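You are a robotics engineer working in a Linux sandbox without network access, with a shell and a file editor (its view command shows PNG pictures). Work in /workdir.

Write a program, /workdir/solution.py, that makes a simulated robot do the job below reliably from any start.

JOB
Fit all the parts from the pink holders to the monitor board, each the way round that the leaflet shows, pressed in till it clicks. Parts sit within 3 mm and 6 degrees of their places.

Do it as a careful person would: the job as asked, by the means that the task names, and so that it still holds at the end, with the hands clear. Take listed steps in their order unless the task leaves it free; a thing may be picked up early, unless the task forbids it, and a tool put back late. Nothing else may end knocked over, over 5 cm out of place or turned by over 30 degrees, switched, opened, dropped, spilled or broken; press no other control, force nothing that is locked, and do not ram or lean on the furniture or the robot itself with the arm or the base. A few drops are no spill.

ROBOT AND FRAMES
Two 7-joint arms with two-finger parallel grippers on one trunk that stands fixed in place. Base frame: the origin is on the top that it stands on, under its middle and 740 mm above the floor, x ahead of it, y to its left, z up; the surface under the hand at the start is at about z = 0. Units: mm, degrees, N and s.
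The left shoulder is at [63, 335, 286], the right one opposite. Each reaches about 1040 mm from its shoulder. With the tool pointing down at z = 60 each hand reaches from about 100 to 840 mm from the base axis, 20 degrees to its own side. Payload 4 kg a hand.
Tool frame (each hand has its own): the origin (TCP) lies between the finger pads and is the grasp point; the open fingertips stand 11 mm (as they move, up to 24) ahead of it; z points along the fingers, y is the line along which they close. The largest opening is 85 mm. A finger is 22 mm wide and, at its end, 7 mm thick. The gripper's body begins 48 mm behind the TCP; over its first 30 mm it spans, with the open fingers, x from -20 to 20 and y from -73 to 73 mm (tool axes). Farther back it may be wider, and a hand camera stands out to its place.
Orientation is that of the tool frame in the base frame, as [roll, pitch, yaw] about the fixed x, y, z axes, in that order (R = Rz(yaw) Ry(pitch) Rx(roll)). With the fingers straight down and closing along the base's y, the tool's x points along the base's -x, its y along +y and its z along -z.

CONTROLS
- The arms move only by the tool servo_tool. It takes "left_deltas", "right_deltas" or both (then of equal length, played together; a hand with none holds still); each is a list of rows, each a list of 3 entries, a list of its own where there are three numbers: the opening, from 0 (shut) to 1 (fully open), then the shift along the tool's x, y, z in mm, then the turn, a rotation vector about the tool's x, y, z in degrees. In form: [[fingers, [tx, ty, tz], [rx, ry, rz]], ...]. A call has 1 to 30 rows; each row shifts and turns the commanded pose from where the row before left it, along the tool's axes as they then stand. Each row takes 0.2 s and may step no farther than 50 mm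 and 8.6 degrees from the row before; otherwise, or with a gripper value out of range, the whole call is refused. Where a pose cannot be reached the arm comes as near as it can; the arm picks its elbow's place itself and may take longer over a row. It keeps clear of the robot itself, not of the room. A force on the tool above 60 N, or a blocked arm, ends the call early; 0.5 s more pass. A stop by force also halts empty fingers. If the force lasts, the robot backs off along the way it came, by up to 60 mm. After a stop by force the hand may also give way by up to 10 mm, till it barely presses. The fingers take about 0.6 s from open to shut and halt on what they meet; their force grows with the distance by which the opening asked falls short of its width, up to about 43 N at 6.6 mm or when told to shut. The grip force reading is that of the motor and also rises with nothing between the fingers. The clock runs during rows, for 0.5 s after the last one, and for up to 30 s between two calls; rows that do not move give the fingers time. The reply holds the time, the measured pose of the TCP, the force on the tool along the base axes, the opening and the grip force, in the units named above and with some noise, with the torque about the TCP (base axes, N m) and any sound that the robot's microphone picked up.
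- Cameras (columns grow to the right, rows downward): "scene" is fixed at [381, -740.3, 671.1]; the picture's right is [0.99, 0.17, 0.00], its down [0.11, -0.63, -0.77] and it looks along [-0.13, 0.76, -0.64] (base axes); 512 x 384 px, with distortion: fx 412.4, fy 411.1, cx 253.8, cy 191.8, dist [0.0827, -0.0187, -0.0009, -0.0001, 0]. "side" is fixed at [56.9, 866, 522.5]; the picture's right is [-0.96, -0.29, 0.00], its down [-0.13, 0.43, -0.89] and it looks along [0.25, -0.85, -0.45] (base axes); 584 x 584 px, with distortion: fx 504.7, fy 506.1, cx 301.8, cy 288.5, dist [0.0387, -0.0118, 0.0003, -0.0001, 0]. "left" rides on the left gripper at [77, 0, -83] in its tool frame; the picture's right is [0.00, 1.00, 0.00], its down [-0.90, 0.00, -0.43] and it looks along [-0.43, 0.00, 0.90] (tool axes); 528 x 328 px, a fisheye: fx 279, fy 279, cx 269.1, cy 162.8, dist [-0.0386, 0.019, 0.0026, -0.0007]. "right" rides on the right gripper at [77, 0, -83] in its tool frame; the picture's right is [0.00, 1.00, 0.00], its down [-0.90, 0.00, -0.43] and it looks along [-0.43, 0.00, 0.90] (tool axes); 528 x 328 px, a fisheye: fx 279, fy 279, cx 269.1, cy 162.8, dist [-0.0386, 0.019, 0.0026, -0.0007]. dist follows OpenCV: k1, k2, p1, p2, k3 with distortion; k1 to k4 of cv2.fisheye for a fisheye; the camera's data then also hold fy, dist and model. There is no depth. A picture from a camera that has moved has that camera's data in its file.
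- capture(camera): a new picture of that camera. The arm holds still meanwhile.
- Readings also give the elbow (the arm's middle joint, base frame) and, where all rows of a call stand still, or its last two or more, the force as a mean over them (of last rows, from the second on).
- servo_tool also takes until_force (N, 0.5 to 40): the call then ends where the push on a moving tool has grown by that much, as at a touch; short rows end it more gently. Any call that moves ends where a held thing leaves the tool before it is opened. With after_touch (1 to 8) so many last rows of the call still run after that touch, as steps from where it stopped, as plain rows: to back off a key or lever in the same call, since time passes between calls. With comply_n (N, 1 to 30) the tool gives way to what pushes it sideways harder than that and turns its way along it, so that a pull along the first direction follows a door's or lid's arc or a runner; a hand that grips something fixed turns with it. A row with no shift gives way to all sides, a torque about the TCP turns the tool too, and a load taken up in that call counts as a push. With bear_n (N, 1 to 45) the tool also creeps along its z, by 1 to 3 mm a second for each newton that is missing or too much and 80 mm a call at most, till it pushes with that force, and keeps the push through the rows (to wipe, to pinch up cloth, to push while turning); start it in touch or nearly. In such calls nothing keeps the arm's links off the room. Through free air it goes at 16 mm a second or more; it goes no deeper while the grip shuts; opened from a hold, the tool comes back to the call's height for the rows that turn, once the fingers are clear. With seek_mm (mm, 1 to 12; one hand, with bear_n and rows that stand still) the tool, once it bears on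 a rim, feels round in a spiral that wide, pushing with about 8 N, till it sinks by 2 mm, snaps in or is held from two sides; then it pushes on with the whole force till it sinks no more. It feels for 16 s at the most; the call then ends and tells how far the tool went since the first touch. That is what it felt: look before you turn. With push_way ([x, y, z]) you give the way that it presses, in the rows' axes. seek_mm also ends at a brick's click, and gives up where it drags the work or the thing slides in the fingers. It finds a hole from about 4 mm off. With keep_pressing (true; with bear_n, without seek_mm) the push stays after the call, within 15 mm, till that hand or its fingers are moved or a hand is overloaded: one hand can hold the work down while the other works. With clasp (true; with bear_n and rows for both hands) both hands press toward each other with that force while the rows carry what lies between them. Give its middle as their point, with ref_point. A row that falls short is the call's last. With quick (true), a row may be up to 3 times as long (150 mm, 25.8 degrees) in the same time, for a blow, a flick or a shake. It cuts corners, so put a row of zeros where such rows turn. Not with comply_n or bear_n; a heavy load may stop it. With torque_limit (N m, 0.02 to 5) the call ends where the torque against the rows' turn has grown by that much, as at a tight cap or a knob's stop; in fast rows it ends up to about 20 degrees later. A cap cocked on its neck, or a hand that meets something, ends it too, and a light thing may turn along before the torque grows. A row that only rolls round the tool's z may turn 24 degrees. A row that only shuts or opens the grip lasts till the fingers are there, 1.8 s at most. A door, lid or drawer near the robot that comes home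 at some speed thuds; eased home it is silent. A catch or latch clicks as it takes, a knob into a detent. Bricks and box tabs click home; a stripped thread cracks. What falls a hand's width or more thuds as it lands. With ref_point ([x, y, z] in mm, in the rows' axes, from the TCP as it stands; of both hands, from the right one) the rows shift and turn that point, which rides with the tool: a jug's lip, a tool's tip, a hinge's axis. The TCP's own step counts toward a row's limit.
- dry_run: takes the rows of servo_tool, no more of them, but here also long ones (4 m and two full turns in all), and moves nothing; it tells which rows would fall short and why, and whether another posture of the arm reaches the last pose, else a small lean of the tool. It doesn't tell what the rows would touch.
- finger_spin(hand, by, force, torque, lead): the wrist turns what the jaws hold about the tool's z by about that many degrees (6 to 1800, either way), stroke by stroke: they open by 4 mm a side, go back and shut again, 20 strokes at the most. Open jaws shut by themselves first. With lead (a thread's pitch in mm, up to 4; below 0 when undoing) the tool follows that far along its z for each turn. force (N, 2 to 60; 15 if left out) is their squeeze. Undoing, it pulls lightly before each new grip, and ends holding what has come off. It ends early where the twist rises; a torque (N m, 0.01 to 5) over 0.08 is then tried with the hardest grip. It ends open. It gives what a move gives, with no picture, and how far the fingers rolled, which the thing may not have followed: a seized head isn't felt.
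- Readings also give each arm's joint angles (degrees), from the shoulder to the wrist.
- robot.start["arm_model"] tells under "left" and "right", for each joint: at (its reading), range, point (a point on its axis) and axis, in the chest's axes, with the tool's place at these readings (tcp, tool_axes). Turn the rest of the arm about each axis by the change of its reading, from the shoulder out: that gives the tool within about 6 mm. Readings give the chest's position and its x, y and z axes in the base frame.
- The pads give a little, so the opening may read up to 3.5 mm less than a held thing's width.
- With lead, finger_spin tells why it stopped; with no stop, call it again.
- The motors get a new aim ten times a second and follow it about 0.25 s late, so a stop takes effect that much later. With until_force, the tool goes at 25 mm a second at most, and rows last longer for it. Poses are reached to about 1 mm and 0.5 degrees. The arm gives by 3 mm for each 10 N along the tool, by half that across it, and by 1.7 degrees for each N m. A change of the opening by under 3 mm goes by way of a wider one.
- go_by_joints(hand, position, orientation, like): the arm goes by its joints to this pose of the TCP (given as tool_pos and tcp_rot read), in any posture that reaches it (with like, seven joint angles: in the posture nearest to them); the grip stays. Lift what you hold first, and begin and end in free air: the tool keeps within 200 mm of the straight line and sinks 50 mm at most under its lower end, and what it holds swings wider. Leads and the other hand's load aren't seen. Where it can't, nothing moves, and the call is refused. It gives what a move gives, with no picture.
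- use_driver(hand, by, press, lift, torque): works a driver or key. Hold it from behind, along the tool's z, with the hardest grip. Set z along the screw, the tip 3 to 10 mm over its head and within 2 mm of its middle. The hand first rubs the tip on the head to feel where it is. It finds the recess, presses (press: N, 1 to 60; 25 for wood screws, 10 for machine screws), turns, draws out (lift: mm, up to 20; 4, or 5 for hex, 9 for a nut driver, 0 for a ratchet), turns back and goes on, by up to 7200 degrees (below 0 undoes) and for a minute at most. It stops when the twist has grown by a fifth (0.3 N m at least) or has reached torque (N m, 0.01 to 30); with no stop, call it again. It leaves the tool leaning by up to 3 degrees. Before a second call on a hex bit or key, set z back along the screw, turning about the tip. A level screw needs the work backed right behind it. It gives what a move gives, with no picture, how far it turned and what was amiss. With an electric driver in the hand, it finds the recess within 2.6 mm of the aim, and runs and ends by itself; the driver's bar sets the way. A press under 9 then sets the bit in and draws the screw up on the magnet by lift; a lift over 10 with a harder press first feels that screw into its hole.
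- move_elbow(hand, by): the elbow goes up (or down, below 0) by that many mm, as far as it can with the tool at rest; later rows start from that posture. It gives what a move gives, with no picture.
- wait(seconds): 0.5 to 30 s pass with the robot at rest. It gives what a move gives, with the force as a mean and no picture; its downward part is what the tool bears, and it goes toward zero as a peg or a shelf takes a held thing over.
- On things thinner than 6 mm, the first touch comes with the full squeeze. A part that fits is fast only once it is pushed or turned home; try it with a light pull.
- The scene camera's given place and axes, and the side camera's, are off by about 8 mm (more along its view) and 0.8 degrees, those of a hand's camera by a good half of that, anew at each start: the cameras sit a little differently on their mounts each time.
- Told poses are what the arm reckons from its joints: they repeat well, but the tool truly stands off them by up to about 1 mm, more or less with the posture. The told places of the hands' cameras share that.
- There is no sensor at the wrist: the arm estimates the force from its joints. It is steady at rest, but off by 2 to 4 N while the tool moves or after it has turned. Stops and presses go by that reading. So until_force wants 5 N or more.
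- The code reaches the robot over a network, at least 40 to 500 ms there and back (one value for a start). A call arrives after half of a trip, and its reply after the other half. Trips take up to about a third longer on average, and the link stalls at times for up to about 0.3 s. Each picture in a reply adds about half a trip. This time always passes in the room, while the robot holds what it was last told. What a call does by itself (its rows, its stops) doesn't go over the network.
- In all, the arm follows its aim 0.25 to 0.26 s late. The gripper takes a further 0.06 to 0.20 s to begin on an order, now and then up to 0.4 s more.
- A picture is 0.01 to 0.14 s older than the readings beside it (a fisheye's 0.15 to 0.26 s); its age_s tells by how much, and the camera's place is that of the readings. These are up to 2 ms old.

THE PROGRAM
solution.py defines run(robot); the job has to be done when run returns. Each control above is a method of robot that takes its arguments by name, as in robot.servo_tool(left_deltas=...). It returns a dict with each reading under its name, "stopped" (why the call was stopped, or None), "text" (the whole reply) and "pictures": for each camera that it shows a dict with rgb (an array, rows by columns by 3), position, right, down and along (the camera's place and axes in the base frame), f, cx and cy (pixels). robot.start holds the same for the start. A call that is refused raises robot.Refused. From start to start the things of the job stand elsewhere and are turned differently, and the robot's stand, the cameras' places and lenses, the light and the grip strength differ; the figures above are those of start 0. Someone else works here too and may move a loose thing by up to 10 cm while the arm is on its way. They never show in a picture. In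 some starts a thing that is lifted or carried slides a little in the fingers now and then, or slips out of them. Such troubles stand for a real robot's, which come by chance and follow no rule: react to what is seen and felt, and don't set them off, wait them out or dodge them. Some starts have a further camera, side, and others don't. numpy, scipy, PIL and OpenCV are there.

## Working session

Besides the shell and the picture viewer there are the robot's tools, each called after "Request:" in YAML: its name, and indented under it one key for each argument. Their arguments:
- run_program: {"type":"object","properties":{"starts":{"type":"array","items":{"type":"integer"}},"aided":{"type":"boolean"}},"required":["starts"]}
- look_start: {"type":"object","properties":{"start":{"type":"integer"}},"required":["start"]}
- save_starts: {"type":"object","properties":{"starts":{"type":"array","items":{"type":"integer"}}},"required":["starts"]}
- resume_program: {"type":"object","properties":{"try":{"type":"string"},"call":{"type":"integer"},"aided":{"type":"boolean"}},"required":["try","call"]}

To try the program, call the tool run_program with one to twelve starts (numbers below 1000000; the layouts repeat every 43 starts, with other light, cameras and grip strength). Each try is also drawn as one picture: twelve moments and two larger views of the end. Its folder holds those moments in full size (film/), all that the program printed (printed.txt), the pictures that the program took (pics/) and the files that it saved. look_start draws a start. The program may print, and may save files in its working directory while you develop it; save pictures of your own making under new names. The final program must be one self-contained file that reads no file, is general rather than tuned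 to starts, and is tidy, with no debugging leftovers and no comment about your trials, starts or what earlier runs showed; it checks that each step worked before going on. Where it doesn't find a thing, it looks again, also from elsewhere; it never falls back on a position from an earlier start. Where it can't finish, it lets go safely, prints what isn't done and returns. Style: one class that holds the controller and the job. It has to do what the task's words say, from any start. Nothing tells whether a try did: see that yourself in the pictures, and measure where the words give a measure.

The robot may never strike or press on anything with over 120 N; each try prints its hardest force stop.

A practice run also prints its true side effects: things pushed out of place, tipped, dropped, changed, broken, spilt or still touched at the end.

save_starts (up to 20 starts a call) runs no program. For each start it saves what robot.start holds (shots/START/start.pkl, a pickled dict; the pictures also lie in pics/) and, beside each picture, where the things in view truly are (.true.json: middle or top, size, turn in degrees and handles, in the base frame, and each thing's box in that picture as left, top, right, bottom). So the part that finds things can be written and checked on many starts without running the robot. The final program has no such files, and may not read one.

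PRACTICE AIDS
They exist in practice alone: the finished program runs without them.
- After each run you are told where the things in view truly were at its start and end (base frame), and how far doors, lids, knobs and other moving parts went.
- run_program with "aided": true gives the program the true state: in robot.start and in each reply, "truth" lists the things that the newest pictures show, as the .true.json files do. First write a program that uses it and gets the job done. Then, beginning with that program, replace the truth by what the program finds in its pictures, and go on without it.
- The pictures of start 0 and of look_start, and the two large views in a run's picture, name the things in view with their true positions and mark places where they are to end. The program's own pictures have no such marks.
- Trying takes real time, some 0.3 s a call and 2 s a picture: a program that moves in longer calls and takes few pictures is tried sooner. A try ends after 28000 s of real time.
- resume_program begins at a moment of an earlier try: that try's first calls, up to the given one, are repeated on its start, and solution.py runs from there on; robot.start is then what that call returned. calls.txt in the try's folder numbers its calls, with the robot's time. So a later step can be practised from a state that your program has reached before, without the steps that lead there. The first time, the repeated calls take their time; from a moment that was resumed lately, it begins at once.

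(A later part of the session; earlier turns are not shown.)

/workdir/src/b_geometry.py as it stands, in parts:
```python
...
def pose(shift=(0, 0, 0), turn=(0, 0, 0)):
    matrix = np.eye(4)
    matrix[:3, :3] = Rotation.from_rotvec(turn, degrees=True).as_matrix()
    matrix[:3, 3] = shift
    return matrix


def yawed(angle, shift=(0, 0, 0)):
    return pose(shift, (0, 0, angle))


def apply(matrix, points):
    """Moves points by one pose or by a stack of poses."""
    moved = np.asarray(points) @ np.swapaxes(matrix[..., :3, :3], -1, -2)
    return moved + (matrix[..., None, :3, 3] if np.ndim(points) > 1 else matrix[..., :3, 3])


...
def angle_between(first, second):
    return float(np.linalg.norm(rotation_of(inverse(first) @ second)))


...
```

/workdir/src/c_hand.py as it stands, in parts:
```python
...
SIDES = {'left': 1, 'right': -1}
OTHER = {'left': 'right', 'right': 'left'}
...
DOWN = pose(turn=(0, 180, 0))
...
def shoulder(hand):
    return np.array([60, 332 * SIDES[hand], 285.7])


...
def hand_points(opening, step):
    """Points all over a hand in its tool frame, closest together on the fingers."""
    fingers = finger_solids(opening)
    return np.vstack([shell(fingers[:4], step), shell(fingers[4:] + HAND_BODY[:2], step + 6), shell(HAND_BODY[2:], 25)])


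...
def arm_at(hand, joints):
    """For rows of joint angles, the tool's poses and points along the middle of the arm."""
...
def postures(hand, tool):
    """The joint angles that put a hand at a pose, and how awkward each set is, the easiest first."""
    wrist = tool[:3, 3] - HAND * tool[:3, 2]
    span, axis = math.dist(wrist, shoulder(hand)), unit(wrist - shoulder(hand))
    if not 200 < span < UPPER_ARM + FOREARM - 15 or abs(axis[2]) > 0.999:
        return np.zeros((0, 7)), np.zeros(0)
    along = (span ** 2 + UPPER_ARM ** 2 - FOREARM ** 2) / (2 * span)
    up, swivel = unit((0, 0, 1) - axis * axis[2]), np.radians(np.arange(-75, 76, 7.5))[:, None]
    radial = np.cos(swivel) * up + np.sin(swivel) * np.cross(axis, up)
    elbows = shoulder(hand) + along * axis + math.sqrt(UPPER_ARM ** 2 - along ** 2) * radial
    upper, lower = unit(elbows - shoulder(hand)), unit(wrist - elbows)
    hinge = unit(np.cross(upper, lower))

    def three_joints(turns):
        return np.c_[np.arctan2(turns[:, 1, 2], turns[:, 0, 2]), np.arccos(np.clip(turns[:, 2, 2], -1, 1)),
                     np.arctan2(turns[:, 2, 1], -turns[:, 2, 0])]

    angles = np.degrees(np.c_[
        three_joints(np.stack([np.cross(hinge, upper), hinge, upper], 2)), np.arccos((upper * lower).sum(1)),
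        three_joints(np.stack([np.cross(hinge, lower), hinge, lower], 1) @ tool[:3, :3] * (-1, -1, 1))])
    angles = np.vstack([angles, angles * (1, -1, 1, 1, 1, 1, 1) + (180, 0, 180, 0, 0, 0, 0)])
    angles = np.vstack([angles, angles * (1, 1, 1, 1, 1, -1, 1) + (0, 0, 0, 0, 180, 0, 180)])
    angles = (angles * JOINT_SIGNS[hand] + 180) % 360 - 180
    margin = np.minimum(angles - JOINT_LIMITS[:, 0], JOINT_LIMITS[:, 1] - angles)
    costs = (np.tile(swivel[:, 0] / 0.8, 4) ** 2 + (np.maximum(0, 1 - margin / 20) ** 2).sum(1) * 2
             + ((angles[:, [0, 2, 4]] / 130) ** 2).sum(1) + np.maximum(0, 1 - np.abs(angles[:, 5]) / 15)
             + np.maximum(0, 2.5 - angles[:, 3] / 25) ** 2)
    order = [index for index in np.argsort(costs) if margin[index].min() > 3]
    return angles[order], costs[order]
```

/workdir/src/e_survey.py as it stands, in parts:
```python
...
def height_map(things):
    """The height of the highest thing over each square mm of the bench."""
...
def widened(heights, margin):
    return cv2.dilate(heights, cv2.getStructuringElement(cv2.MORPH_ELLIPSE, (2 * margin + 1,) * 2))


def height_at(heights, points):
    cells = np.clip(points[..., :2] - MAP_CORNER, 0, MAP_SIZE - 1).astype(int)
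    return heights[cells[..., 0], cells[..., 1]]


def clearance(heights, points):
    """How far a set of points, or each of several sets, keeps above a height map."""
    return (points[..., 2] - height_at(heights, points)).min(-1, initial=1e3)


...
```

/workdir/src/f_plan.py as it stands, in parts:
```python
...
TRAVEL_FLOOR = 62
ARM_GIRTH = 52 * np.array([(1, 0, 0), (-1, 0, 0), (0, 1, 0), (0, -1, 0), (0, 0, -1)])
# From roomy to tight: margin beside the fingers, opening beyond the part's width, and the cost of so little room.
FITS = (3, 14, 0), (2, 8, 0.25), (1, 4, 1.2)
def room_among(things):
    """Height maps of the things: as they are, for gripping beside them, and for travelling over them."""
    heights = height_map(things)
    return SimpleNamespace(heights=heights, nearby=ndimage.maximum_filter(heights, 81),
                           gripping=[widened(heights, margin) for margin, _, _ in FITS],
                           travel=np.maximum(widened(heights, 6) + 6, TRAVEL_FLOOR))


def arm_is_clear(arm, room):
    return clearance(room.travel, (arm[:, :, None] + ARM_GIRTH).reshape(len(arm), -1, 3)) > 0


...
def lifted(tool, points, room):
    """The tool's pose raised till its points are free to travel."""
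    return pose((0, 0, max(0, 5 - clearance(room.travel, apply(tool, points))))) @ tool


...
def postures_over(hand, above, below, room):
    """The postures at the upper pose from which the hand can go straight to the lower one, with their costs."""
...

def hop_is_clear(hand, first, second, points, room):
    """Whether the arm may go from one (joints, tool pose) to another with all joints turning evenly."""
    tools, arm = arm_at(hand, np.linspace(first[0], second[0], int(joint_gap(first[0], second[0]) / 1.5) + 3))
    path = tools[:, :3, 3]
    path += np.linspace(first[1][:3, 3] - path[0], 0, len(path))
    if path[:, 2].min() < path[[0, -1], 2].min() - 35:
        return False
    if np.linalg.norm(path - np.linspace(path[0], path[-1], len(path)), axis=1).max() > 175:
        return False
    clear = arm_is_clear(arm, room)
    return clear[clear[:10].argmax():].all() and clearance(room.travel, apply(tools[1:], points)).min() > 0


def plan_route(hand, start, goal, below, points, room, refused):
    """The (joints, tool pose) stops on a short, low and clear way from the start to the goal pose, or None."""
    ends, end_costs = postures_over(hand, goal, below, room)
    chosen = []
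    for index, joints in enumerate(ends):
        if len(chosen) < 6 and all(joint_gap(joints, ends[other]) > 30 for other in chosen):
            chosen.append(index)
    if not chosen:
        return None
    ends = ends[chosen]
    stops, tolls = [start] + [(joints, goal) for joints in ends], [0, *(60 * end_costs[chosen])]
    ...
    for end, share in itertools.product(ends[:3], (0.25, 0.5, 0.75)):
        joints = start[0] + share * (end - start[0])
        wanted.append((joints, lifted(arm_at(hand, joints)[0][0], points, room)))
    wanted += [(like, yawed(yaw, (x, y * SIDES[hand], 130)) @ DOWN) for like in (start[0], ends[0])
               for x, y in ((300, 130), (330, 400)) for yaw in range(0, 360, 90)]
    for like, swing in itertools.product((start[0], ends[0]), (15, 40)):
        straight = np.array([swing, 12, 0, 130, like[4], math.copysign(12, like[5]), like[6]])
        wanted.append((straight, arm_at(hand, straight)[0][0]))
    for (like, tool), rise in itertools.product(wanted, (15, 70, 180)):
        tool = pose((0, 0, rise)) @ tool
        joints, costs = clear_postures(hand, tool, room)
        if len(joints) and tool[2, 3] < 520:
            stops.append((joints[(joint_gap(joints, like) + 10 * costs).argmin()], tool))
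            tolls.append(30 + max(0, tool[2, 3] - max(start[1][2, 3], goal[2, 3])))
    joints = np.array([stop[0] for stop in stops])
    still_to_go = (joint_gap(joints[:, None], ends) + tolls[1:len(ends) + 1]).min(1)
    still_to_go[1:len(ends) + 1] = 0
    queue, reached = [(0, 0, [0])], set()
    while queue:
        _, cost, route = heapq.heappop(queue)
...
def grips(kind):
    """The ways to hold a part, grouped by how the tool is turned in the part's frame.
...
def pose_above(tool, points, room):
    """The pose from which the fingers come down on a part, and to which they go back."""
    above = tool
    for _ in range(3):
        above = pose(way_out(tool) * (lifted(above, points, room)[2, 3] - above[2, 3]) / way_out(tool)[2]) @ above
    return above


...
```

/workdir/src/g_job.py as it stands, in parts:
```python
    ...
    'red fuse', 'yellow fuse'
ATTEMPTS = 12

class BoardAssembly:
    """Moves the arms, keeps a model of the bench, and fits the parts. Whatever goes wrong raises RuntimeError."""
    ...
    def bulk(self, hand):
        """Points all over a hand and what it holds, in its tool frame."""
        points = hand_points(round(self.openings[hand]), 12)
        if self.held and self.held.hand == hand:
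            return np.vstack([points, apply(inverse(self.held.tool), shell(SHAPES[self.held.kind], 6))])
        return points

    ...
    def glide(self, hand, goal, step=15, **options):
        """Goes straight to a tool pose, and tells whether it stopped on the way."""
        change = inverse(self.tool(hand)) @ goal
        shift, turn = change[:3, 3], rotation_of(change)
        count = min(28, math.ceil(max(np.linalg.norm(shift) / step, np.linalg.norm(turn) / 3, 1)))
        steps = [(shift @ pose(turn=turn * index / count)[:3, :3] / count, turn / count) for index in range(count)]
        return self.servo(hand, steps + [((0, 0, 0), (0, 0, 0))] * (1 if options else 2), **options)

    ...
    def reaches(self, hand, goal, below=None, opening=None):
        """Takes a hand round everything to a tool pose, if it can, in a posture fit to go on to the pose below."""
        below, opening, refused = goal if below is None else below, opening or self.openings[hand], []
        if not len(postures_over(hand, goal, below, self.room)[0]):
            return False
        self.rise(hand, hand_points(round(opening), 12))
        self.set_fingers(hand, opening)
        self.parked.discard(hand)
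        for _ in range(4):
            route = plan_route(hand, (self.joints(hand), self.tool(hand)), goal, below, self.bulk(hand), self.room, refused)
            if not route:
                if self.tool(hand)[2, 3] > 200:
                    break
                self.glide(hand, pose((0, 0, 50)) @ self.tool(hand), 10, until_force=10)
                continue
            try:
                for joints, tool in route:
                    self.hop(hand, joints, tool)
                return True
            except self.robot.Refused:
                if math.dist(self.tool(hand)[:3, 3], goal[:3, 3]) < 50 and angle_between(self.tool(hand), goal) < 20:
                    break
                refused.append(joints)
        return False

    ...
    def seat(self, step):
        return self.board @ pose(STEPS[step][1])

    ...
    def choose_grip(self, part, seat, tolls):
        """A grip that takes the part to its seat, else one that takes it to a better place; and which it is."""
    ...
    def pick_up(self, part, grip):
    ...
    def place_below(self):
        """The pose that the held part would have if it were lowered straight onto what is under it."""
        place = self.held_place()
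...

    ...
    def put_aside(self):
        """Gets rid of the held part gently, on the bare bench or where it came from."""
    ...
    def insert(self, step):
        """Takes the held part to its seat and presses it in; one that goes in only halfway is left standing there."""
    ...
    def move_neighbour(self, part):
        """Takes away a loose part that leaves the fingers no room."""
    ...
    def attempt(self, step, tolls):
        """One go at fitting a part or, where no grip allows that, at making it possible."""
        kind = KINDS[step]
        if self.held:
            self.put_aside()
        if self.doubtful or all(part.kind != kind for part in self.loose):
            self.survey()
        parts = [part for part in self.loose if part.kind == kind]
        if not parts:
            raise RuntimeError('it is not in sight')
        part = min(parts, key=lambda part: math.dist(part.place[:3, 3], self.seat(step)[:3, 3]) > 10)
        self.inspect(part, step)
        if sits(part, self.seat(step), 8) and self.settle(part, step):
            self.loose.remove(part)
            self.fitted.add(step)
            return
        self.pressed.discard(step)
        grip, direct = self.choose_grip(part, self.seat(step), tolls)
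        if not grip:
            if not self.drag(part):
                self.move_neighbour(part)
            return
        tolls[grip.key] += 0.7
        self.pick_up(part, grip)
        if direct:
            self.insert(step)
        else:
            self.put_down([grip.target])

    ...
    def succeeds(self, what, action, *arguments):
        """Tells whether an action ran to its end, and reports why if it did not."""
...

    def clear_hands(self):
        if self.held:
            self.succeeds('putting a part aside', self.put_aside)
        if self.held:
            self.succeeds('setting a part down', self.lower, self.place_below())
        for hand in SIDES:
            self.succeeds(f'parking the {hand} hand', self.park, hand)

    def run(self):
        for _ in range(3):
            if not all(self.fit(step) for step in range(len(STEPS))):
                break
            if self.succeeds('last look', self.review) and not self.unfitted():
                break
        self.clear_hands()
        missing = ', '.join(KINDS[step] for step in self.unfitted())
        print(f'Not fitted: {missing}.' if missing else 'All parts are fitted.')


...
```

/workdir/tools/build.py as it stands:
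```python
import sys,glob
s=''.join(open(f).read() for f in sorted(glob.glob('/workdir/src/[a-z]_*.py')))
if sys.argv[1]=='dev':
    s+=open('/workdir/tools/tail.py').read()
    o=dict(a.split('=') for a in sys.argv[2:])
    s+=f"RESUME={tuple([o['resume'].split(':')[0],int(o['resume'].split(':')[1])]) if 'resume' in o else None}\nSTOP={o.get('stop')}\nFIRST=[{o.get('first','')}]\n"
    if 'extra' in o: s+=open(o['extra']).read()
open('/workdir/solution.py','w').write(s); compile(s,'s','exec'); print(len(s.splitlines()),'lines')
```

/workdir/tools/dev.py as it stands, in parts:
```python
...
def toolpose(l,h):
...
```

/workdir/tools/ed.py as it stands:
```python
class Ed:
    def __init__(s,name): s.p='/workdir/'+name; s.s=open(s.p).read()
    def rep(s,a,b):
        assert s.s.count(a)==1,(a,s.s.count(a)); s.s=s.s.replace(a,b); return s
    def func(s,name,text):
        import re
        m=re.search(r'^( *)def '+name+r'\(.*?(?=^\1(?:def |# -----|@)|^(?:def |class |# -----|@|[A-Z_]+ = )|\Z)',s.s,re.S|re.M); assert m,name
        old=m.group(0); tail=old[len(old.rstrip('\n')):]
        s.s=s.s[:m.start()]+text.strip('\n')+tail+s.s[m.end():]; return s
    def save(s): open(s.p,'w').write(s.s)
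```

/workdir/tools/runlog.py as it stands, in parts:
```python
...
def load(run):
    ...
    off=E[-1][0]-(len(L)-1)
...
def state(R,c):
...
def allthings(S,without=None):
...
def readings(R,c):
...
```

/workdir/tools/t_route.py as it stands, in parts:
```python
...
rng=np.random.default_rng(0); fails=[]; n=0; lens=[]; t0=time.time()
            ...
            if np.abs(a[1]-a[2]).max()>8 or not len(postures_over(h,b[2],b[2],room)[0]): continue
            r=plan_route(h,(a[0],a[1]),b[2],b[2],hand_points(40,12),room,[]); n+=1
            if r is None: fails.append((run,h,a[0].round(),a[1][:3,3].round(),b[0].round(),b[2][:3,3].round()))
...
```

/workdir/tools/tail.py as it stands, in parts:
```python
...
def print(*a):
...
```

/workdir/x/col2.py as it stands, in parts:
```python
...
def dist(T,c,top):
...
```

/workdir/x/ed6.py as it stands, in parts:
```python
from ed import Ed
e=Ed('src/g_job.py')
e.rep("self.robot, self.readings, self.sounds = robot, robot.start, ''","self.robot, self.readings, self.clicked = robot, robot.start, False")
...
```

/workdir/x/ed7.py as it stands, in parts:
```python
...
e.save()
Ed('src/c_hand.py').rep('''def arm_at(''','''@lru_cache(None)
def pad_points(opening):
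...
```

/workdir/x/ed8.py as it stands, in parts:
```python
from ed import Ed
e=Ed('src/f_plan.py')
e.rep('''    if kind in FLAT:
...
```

```bash
cd /workdir; python3 - <<'E'
import sys; sys.path.insert(0,'tools')
from ed import Ed
e=Ed('src/f_plan.py')
e.rep('''    heights = height_map(things)
    return SimpleNamespace(heights=heights, nearby=ndimage.maximum_filter(heights, 81),
                           gripping=[widened(heights, margin) for margin, _, _ in FITS],''','''    heights = height_map(things)
    tall = widened(heights * (heights > 290), 8)
    return SimpleNamespace(heights=heights, nearby=ndimage.maximum_filter(heights, 81),
                           gripping=[np.maximum(tall, widened(heights, margin)) for margin, _, _ in FITS],''')
e.func('arm_is_clear','''def arm_is_clear(arm, room, girth=1):
    return clearance(room.travel, (arm[:, :, None] + girth * ARM_GIRTH).reshape(len(arm), -1, 3)) > 0
''')
e.rep('''def hop_is_clear(hand, first, second, points, room):
    """Whether the arm may go from one (joints, tool pose) to another with all joints turning evenly."""
''','''def hop_is_clear(hand, first, second, points, room):
    """Whether the arm may go from one (joints, tool pose) to another with all joints turning evenly.

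    An arm that begins too near to something may do so, as long as it draws away.
    """
''')
e.rep('''    clear = arm_is_clear(arm, room)
    return clear[clear[:10].argmax():].all() and clearance(room.travel, apply(tools[1:], points)).min() > 0
''','''    girth = arm[:, :, None] + ARM_GIRTH
    hits = (girth[..., 2] < height_at(room.travel, girth)).sum((1, 2))
    if hits[hits.argmin():].any() or hits.max() > hits[0] + 2 * bool(hits[0]):
        return False
    return clearance(room.travel, apply(tools[1:], points)).min() > 0
''')
e.rep("def arm_is_clear(arm, room, girth=1):","def arm_is_clear(arm, room):").rep("girth * ARM_GIRTH","ARM_GIRTH")
e.rep('''def plan_route(hand, start, goal, below, points, room, refused):
    """The (joints, tool pose) stops on a short, low and clear way from the start to the goal pose, or None."""
''','''def plan_route(hand, start, goal, below, points, room, refused, strays):
    """The (joints, tool pose) stops on a short, low and clear way from the start to the goal pose, or None.

    The strays are changes of the joints that lead from either end of the way to further stops worth trying.
    """
''')
e.rep('''    for (like, tool), rise in itertools.product(wanted, (15, 70, 180)):
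''','''    for index, stray in enumerate(strays):
        joints = (start[0] if index % 2 else ends[index // 2 % len(ends)]) + stray
        wanted.append((joints, lifted(arm_at(hand, joints)[0][0], points, room)))
    for (like, tool), rise in itertools.product(wanted, (15, 70, 180)):
''')
e.rep("if len(joints) and tool[2, 3] < 520:","if len(joints) and tool[2, 3] < 520 and tool[0, 3] > 0:")
e.save()
e=Ed('src/c_hand.py')
e.rep('''             + np.maximum(0, 2.5 - angles[:, 3] / 25) ** 2)
''','''             + np.maximum(0, 2.5 - angles[:, 3] / 25) ** 2)
    beside_other_arm = np.linalg.norm((np.linspace(tool[:3, 3], wrist, 7)[1:] - shoulder(OTHER[hand]))[:, :2], axis=1)
    costs += max(0, 25 - beside_other_arm.min() / 5) ** 2 * (tool[2, 3] < 300)
''').save()
e=Ed('src/g_job.py')
e.rep('''        for _ in range(4):
            route = plan_route(hand, (self.joints(hand), self.tool(hand)), goal, below, self.bulk(hand), self.room, refused)
            if not route:
                if self.tool(hand)[2, 3] > 200:
                    break
                self.glide(hand, pose((0, 0, 50)) @ self.tool(hand), 10, until_force=10)
                continue
''','''        for count in (0, 12, 24, 24, 40):
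            route = plan_route(hand, (self.joints(hand), self.tool(hand)), goal, below, self.bulk(hand), self.room,
                               refused, self.random.normal(0, 25, (count, 7)))
            if not route:
                if count and self.tool(hand)[2, 3] < 200:
                    self.glide(hand, pose((0, 0, 50)) @ self.tool(hand), 10, until_force=10)
                continue
''')
e.rep('''angle_between(self.tool(hand), goal) < 20:
                    break
''','''angle_between(self.tool(hand), goal) < 20:
                    self.glide(hand, goal, 5, until_force=7)
                    return math.dist(self.tool(hand)[:3, 3], goal[:3, 3]) < 3
''')
e.rep('''                self.move_neighbour(part)
            return
        tolls[grip.key] += 0.7
        self.pick_up(part, grip)
''','''                self.move_neighbour(part)
            tolls /= 2
            return
        tolls[grip.key] += tolls[grip.key] - tolls[grip.key[0]].min() + 0.7
        tolls[grip.key[0]] += 2
        self.pick_up(part, grip)
        tolls[grip.key[0]] -= 2
''')
e.rep('''        """One go at fitting a part or, where no grip allows that, at making it possible."""
''','''        """One go at fitting a part or, where no grip allows that, at making it possible.

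        The tolls, by hand and group of grips, grow for what has been tried, most for a hand that got no hold.
        """
''')
e.rep('''        if self.held:
            self.put_aside()
        if self.doubtful or all''','''        self.empty_hand()
        if self.doubtful or all''')
e.rep('''    def clear_hands(self):
        if self.held:
            self.succeeds('putting a part aside', self.put_aside)
        if self.held:
            self.succeeds('setting a part down', self.lower, self.place_below())
        for hand in SIDES:
            self.succeeds(f'parking the {hand} hand', self.park, hand)
''','''    def empty_hand(self):
        if self.held:
            self.succeeds('putting a part aside', self.put_aside)
        if self.held:
            self.succeeds('setting a part down', self.lower, self.place_below())
''')
e.rep('''        self.clear_hands()
''','''        self.empty_hand()
        for hand in SIDES:
            self.succeeds(f'parking the {hand} hand', self.park, hand)
''')
e.rep("ATTEMPTS = 12","ATTEMPTS = 16")
e.save()
E
sed -i 's/hand_points(40,12),room,\[\])/hand_points(40,12),room,[],[]) or print("retry") or plan_route(h,(a[0],a[1]),b[2],b[2],hand_points(40,12),room,[],rng.normal(0,25,(24,7)))/; s/\[.020_start0.,.020_start11.,.022_start5.,.022_start26.,.022_start29.\]/["020_start0","025_start12","025_start14","025_start35","024_start42","025_start25","024_start16"]/' tools/t_route.py
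cat > x/r12.py <<'E'
from runlog import *
R=load('025_start12'); S=state(R,570); room=room_among(allthings(S)); h='left'; rng=np.random.default_rng(0)
for c in (568,571):
  r=readings(R,c); j=np.array(r[h+'_joint angles']); T=toolpose(r,h)
  for n in (0,24):
    goal=yawed(90,(180,600,320))@DOWN; t=time.time()
    rt=plan_route(h,(j,T),goal,goal,hand_points(20,12),room,[],rng.normal(0,25,(n,7))); print(c,n,rt and [(a.round(),b[:3,3].round()) for a,b in rt],time.time()-t)
R=load('025_start40'); S=state(R,287); room=room_among(allthings(S)); h='right'
exec(open('src/g_job.py').read())
job=BoardAssembly.__new__(BoardAssembly); job.__dict__.update(S.__dict__)
part=[p for p in S.loose if p.kind=='controller'][0]
g,d=job.choose_grip(part,job.seat(4),np.zeros((2,len(grips('controller'))))); print(g.hand,g.cost,d)
below=g.source@g.tool; above=pose_above(below,hand_points(round(g.opening),12),room); print(below[:3,3],above[:3,3],below[:3,2])
print(postures_over(g.hand,above,below,room)[1][:3])
E
tools/py x/r12.py; tools/py tools/t_route.py
```

```text
568 0 [(array([  35.,    7.,   55.,  124.,   -7.,   52., -157.]), array([330., 400., 200.])), (array([   6.,   34.,  113.,  106.,  -31.,   89., -159.]), array([180., 600., 320.]))] 0.12265372276306152
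568 24 [(array([  35.,    7.,   55.,  124.,   -7.,   52., -157.]), array([330., 400., 200.])), (array([   6.,   34.,  113.,  106.,  -31.,   89., -159.]), array([180., 600., 320.]))] 0.20112967491149902
571 0 [(array([  35.,    7.,   55.,  124.,   -7.,   52., -157.]), array([330., 400., 200.])), (array([   6.,   34.,  113.,  106.,  -31.,   89., -159.]), array([180., 600., 320.]))] 0.13417434692382812
571 24 [(array([  35.,    7.,   55.,  124.,   -7.,   52., -157.]), array([330., 400., 200.])), (array([   6.,   34.,  113.,  106.,  -31.,   89., -159.]), array([180., 600., 320.]))] 0.18481802940368652
right 3.287047811411302 False
[127.21 271.31  25.44] [127.21 271.31  87.7 ] [-0.38  0.46 -0.81]
[1.15 1.15 1.16]
retry
retry
retry
336 3 112.49602371192584 60.868622064590454
025_start14 left [ 38.  49. -13. 107. -41.  70. 152.] [ 98. -36. 129.] [-11.  35.  -1. 107. -16.  48. 119.] [452. 333.  85.]
025_start35 left [ 62.  65.  -7.  69. -72. -35.  54.] [ 539. -358.   88.] [ -95.   29.   31.  130.   -7.   44. -157.] [-72. 496.  85.]
025_start35 right [ 12.  26.  -2. 123. -72.  55. -39.] [362.  -8. 203.] [64. 54. -1. 61.  5. 67. 50.] [343. 212.  85.]
```

```bash
cd /workdir; python3 tools/build.py dev && python3 -c "import ast;ast.parse(open('solution.py').read())"
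```

```text
2031 lines
```

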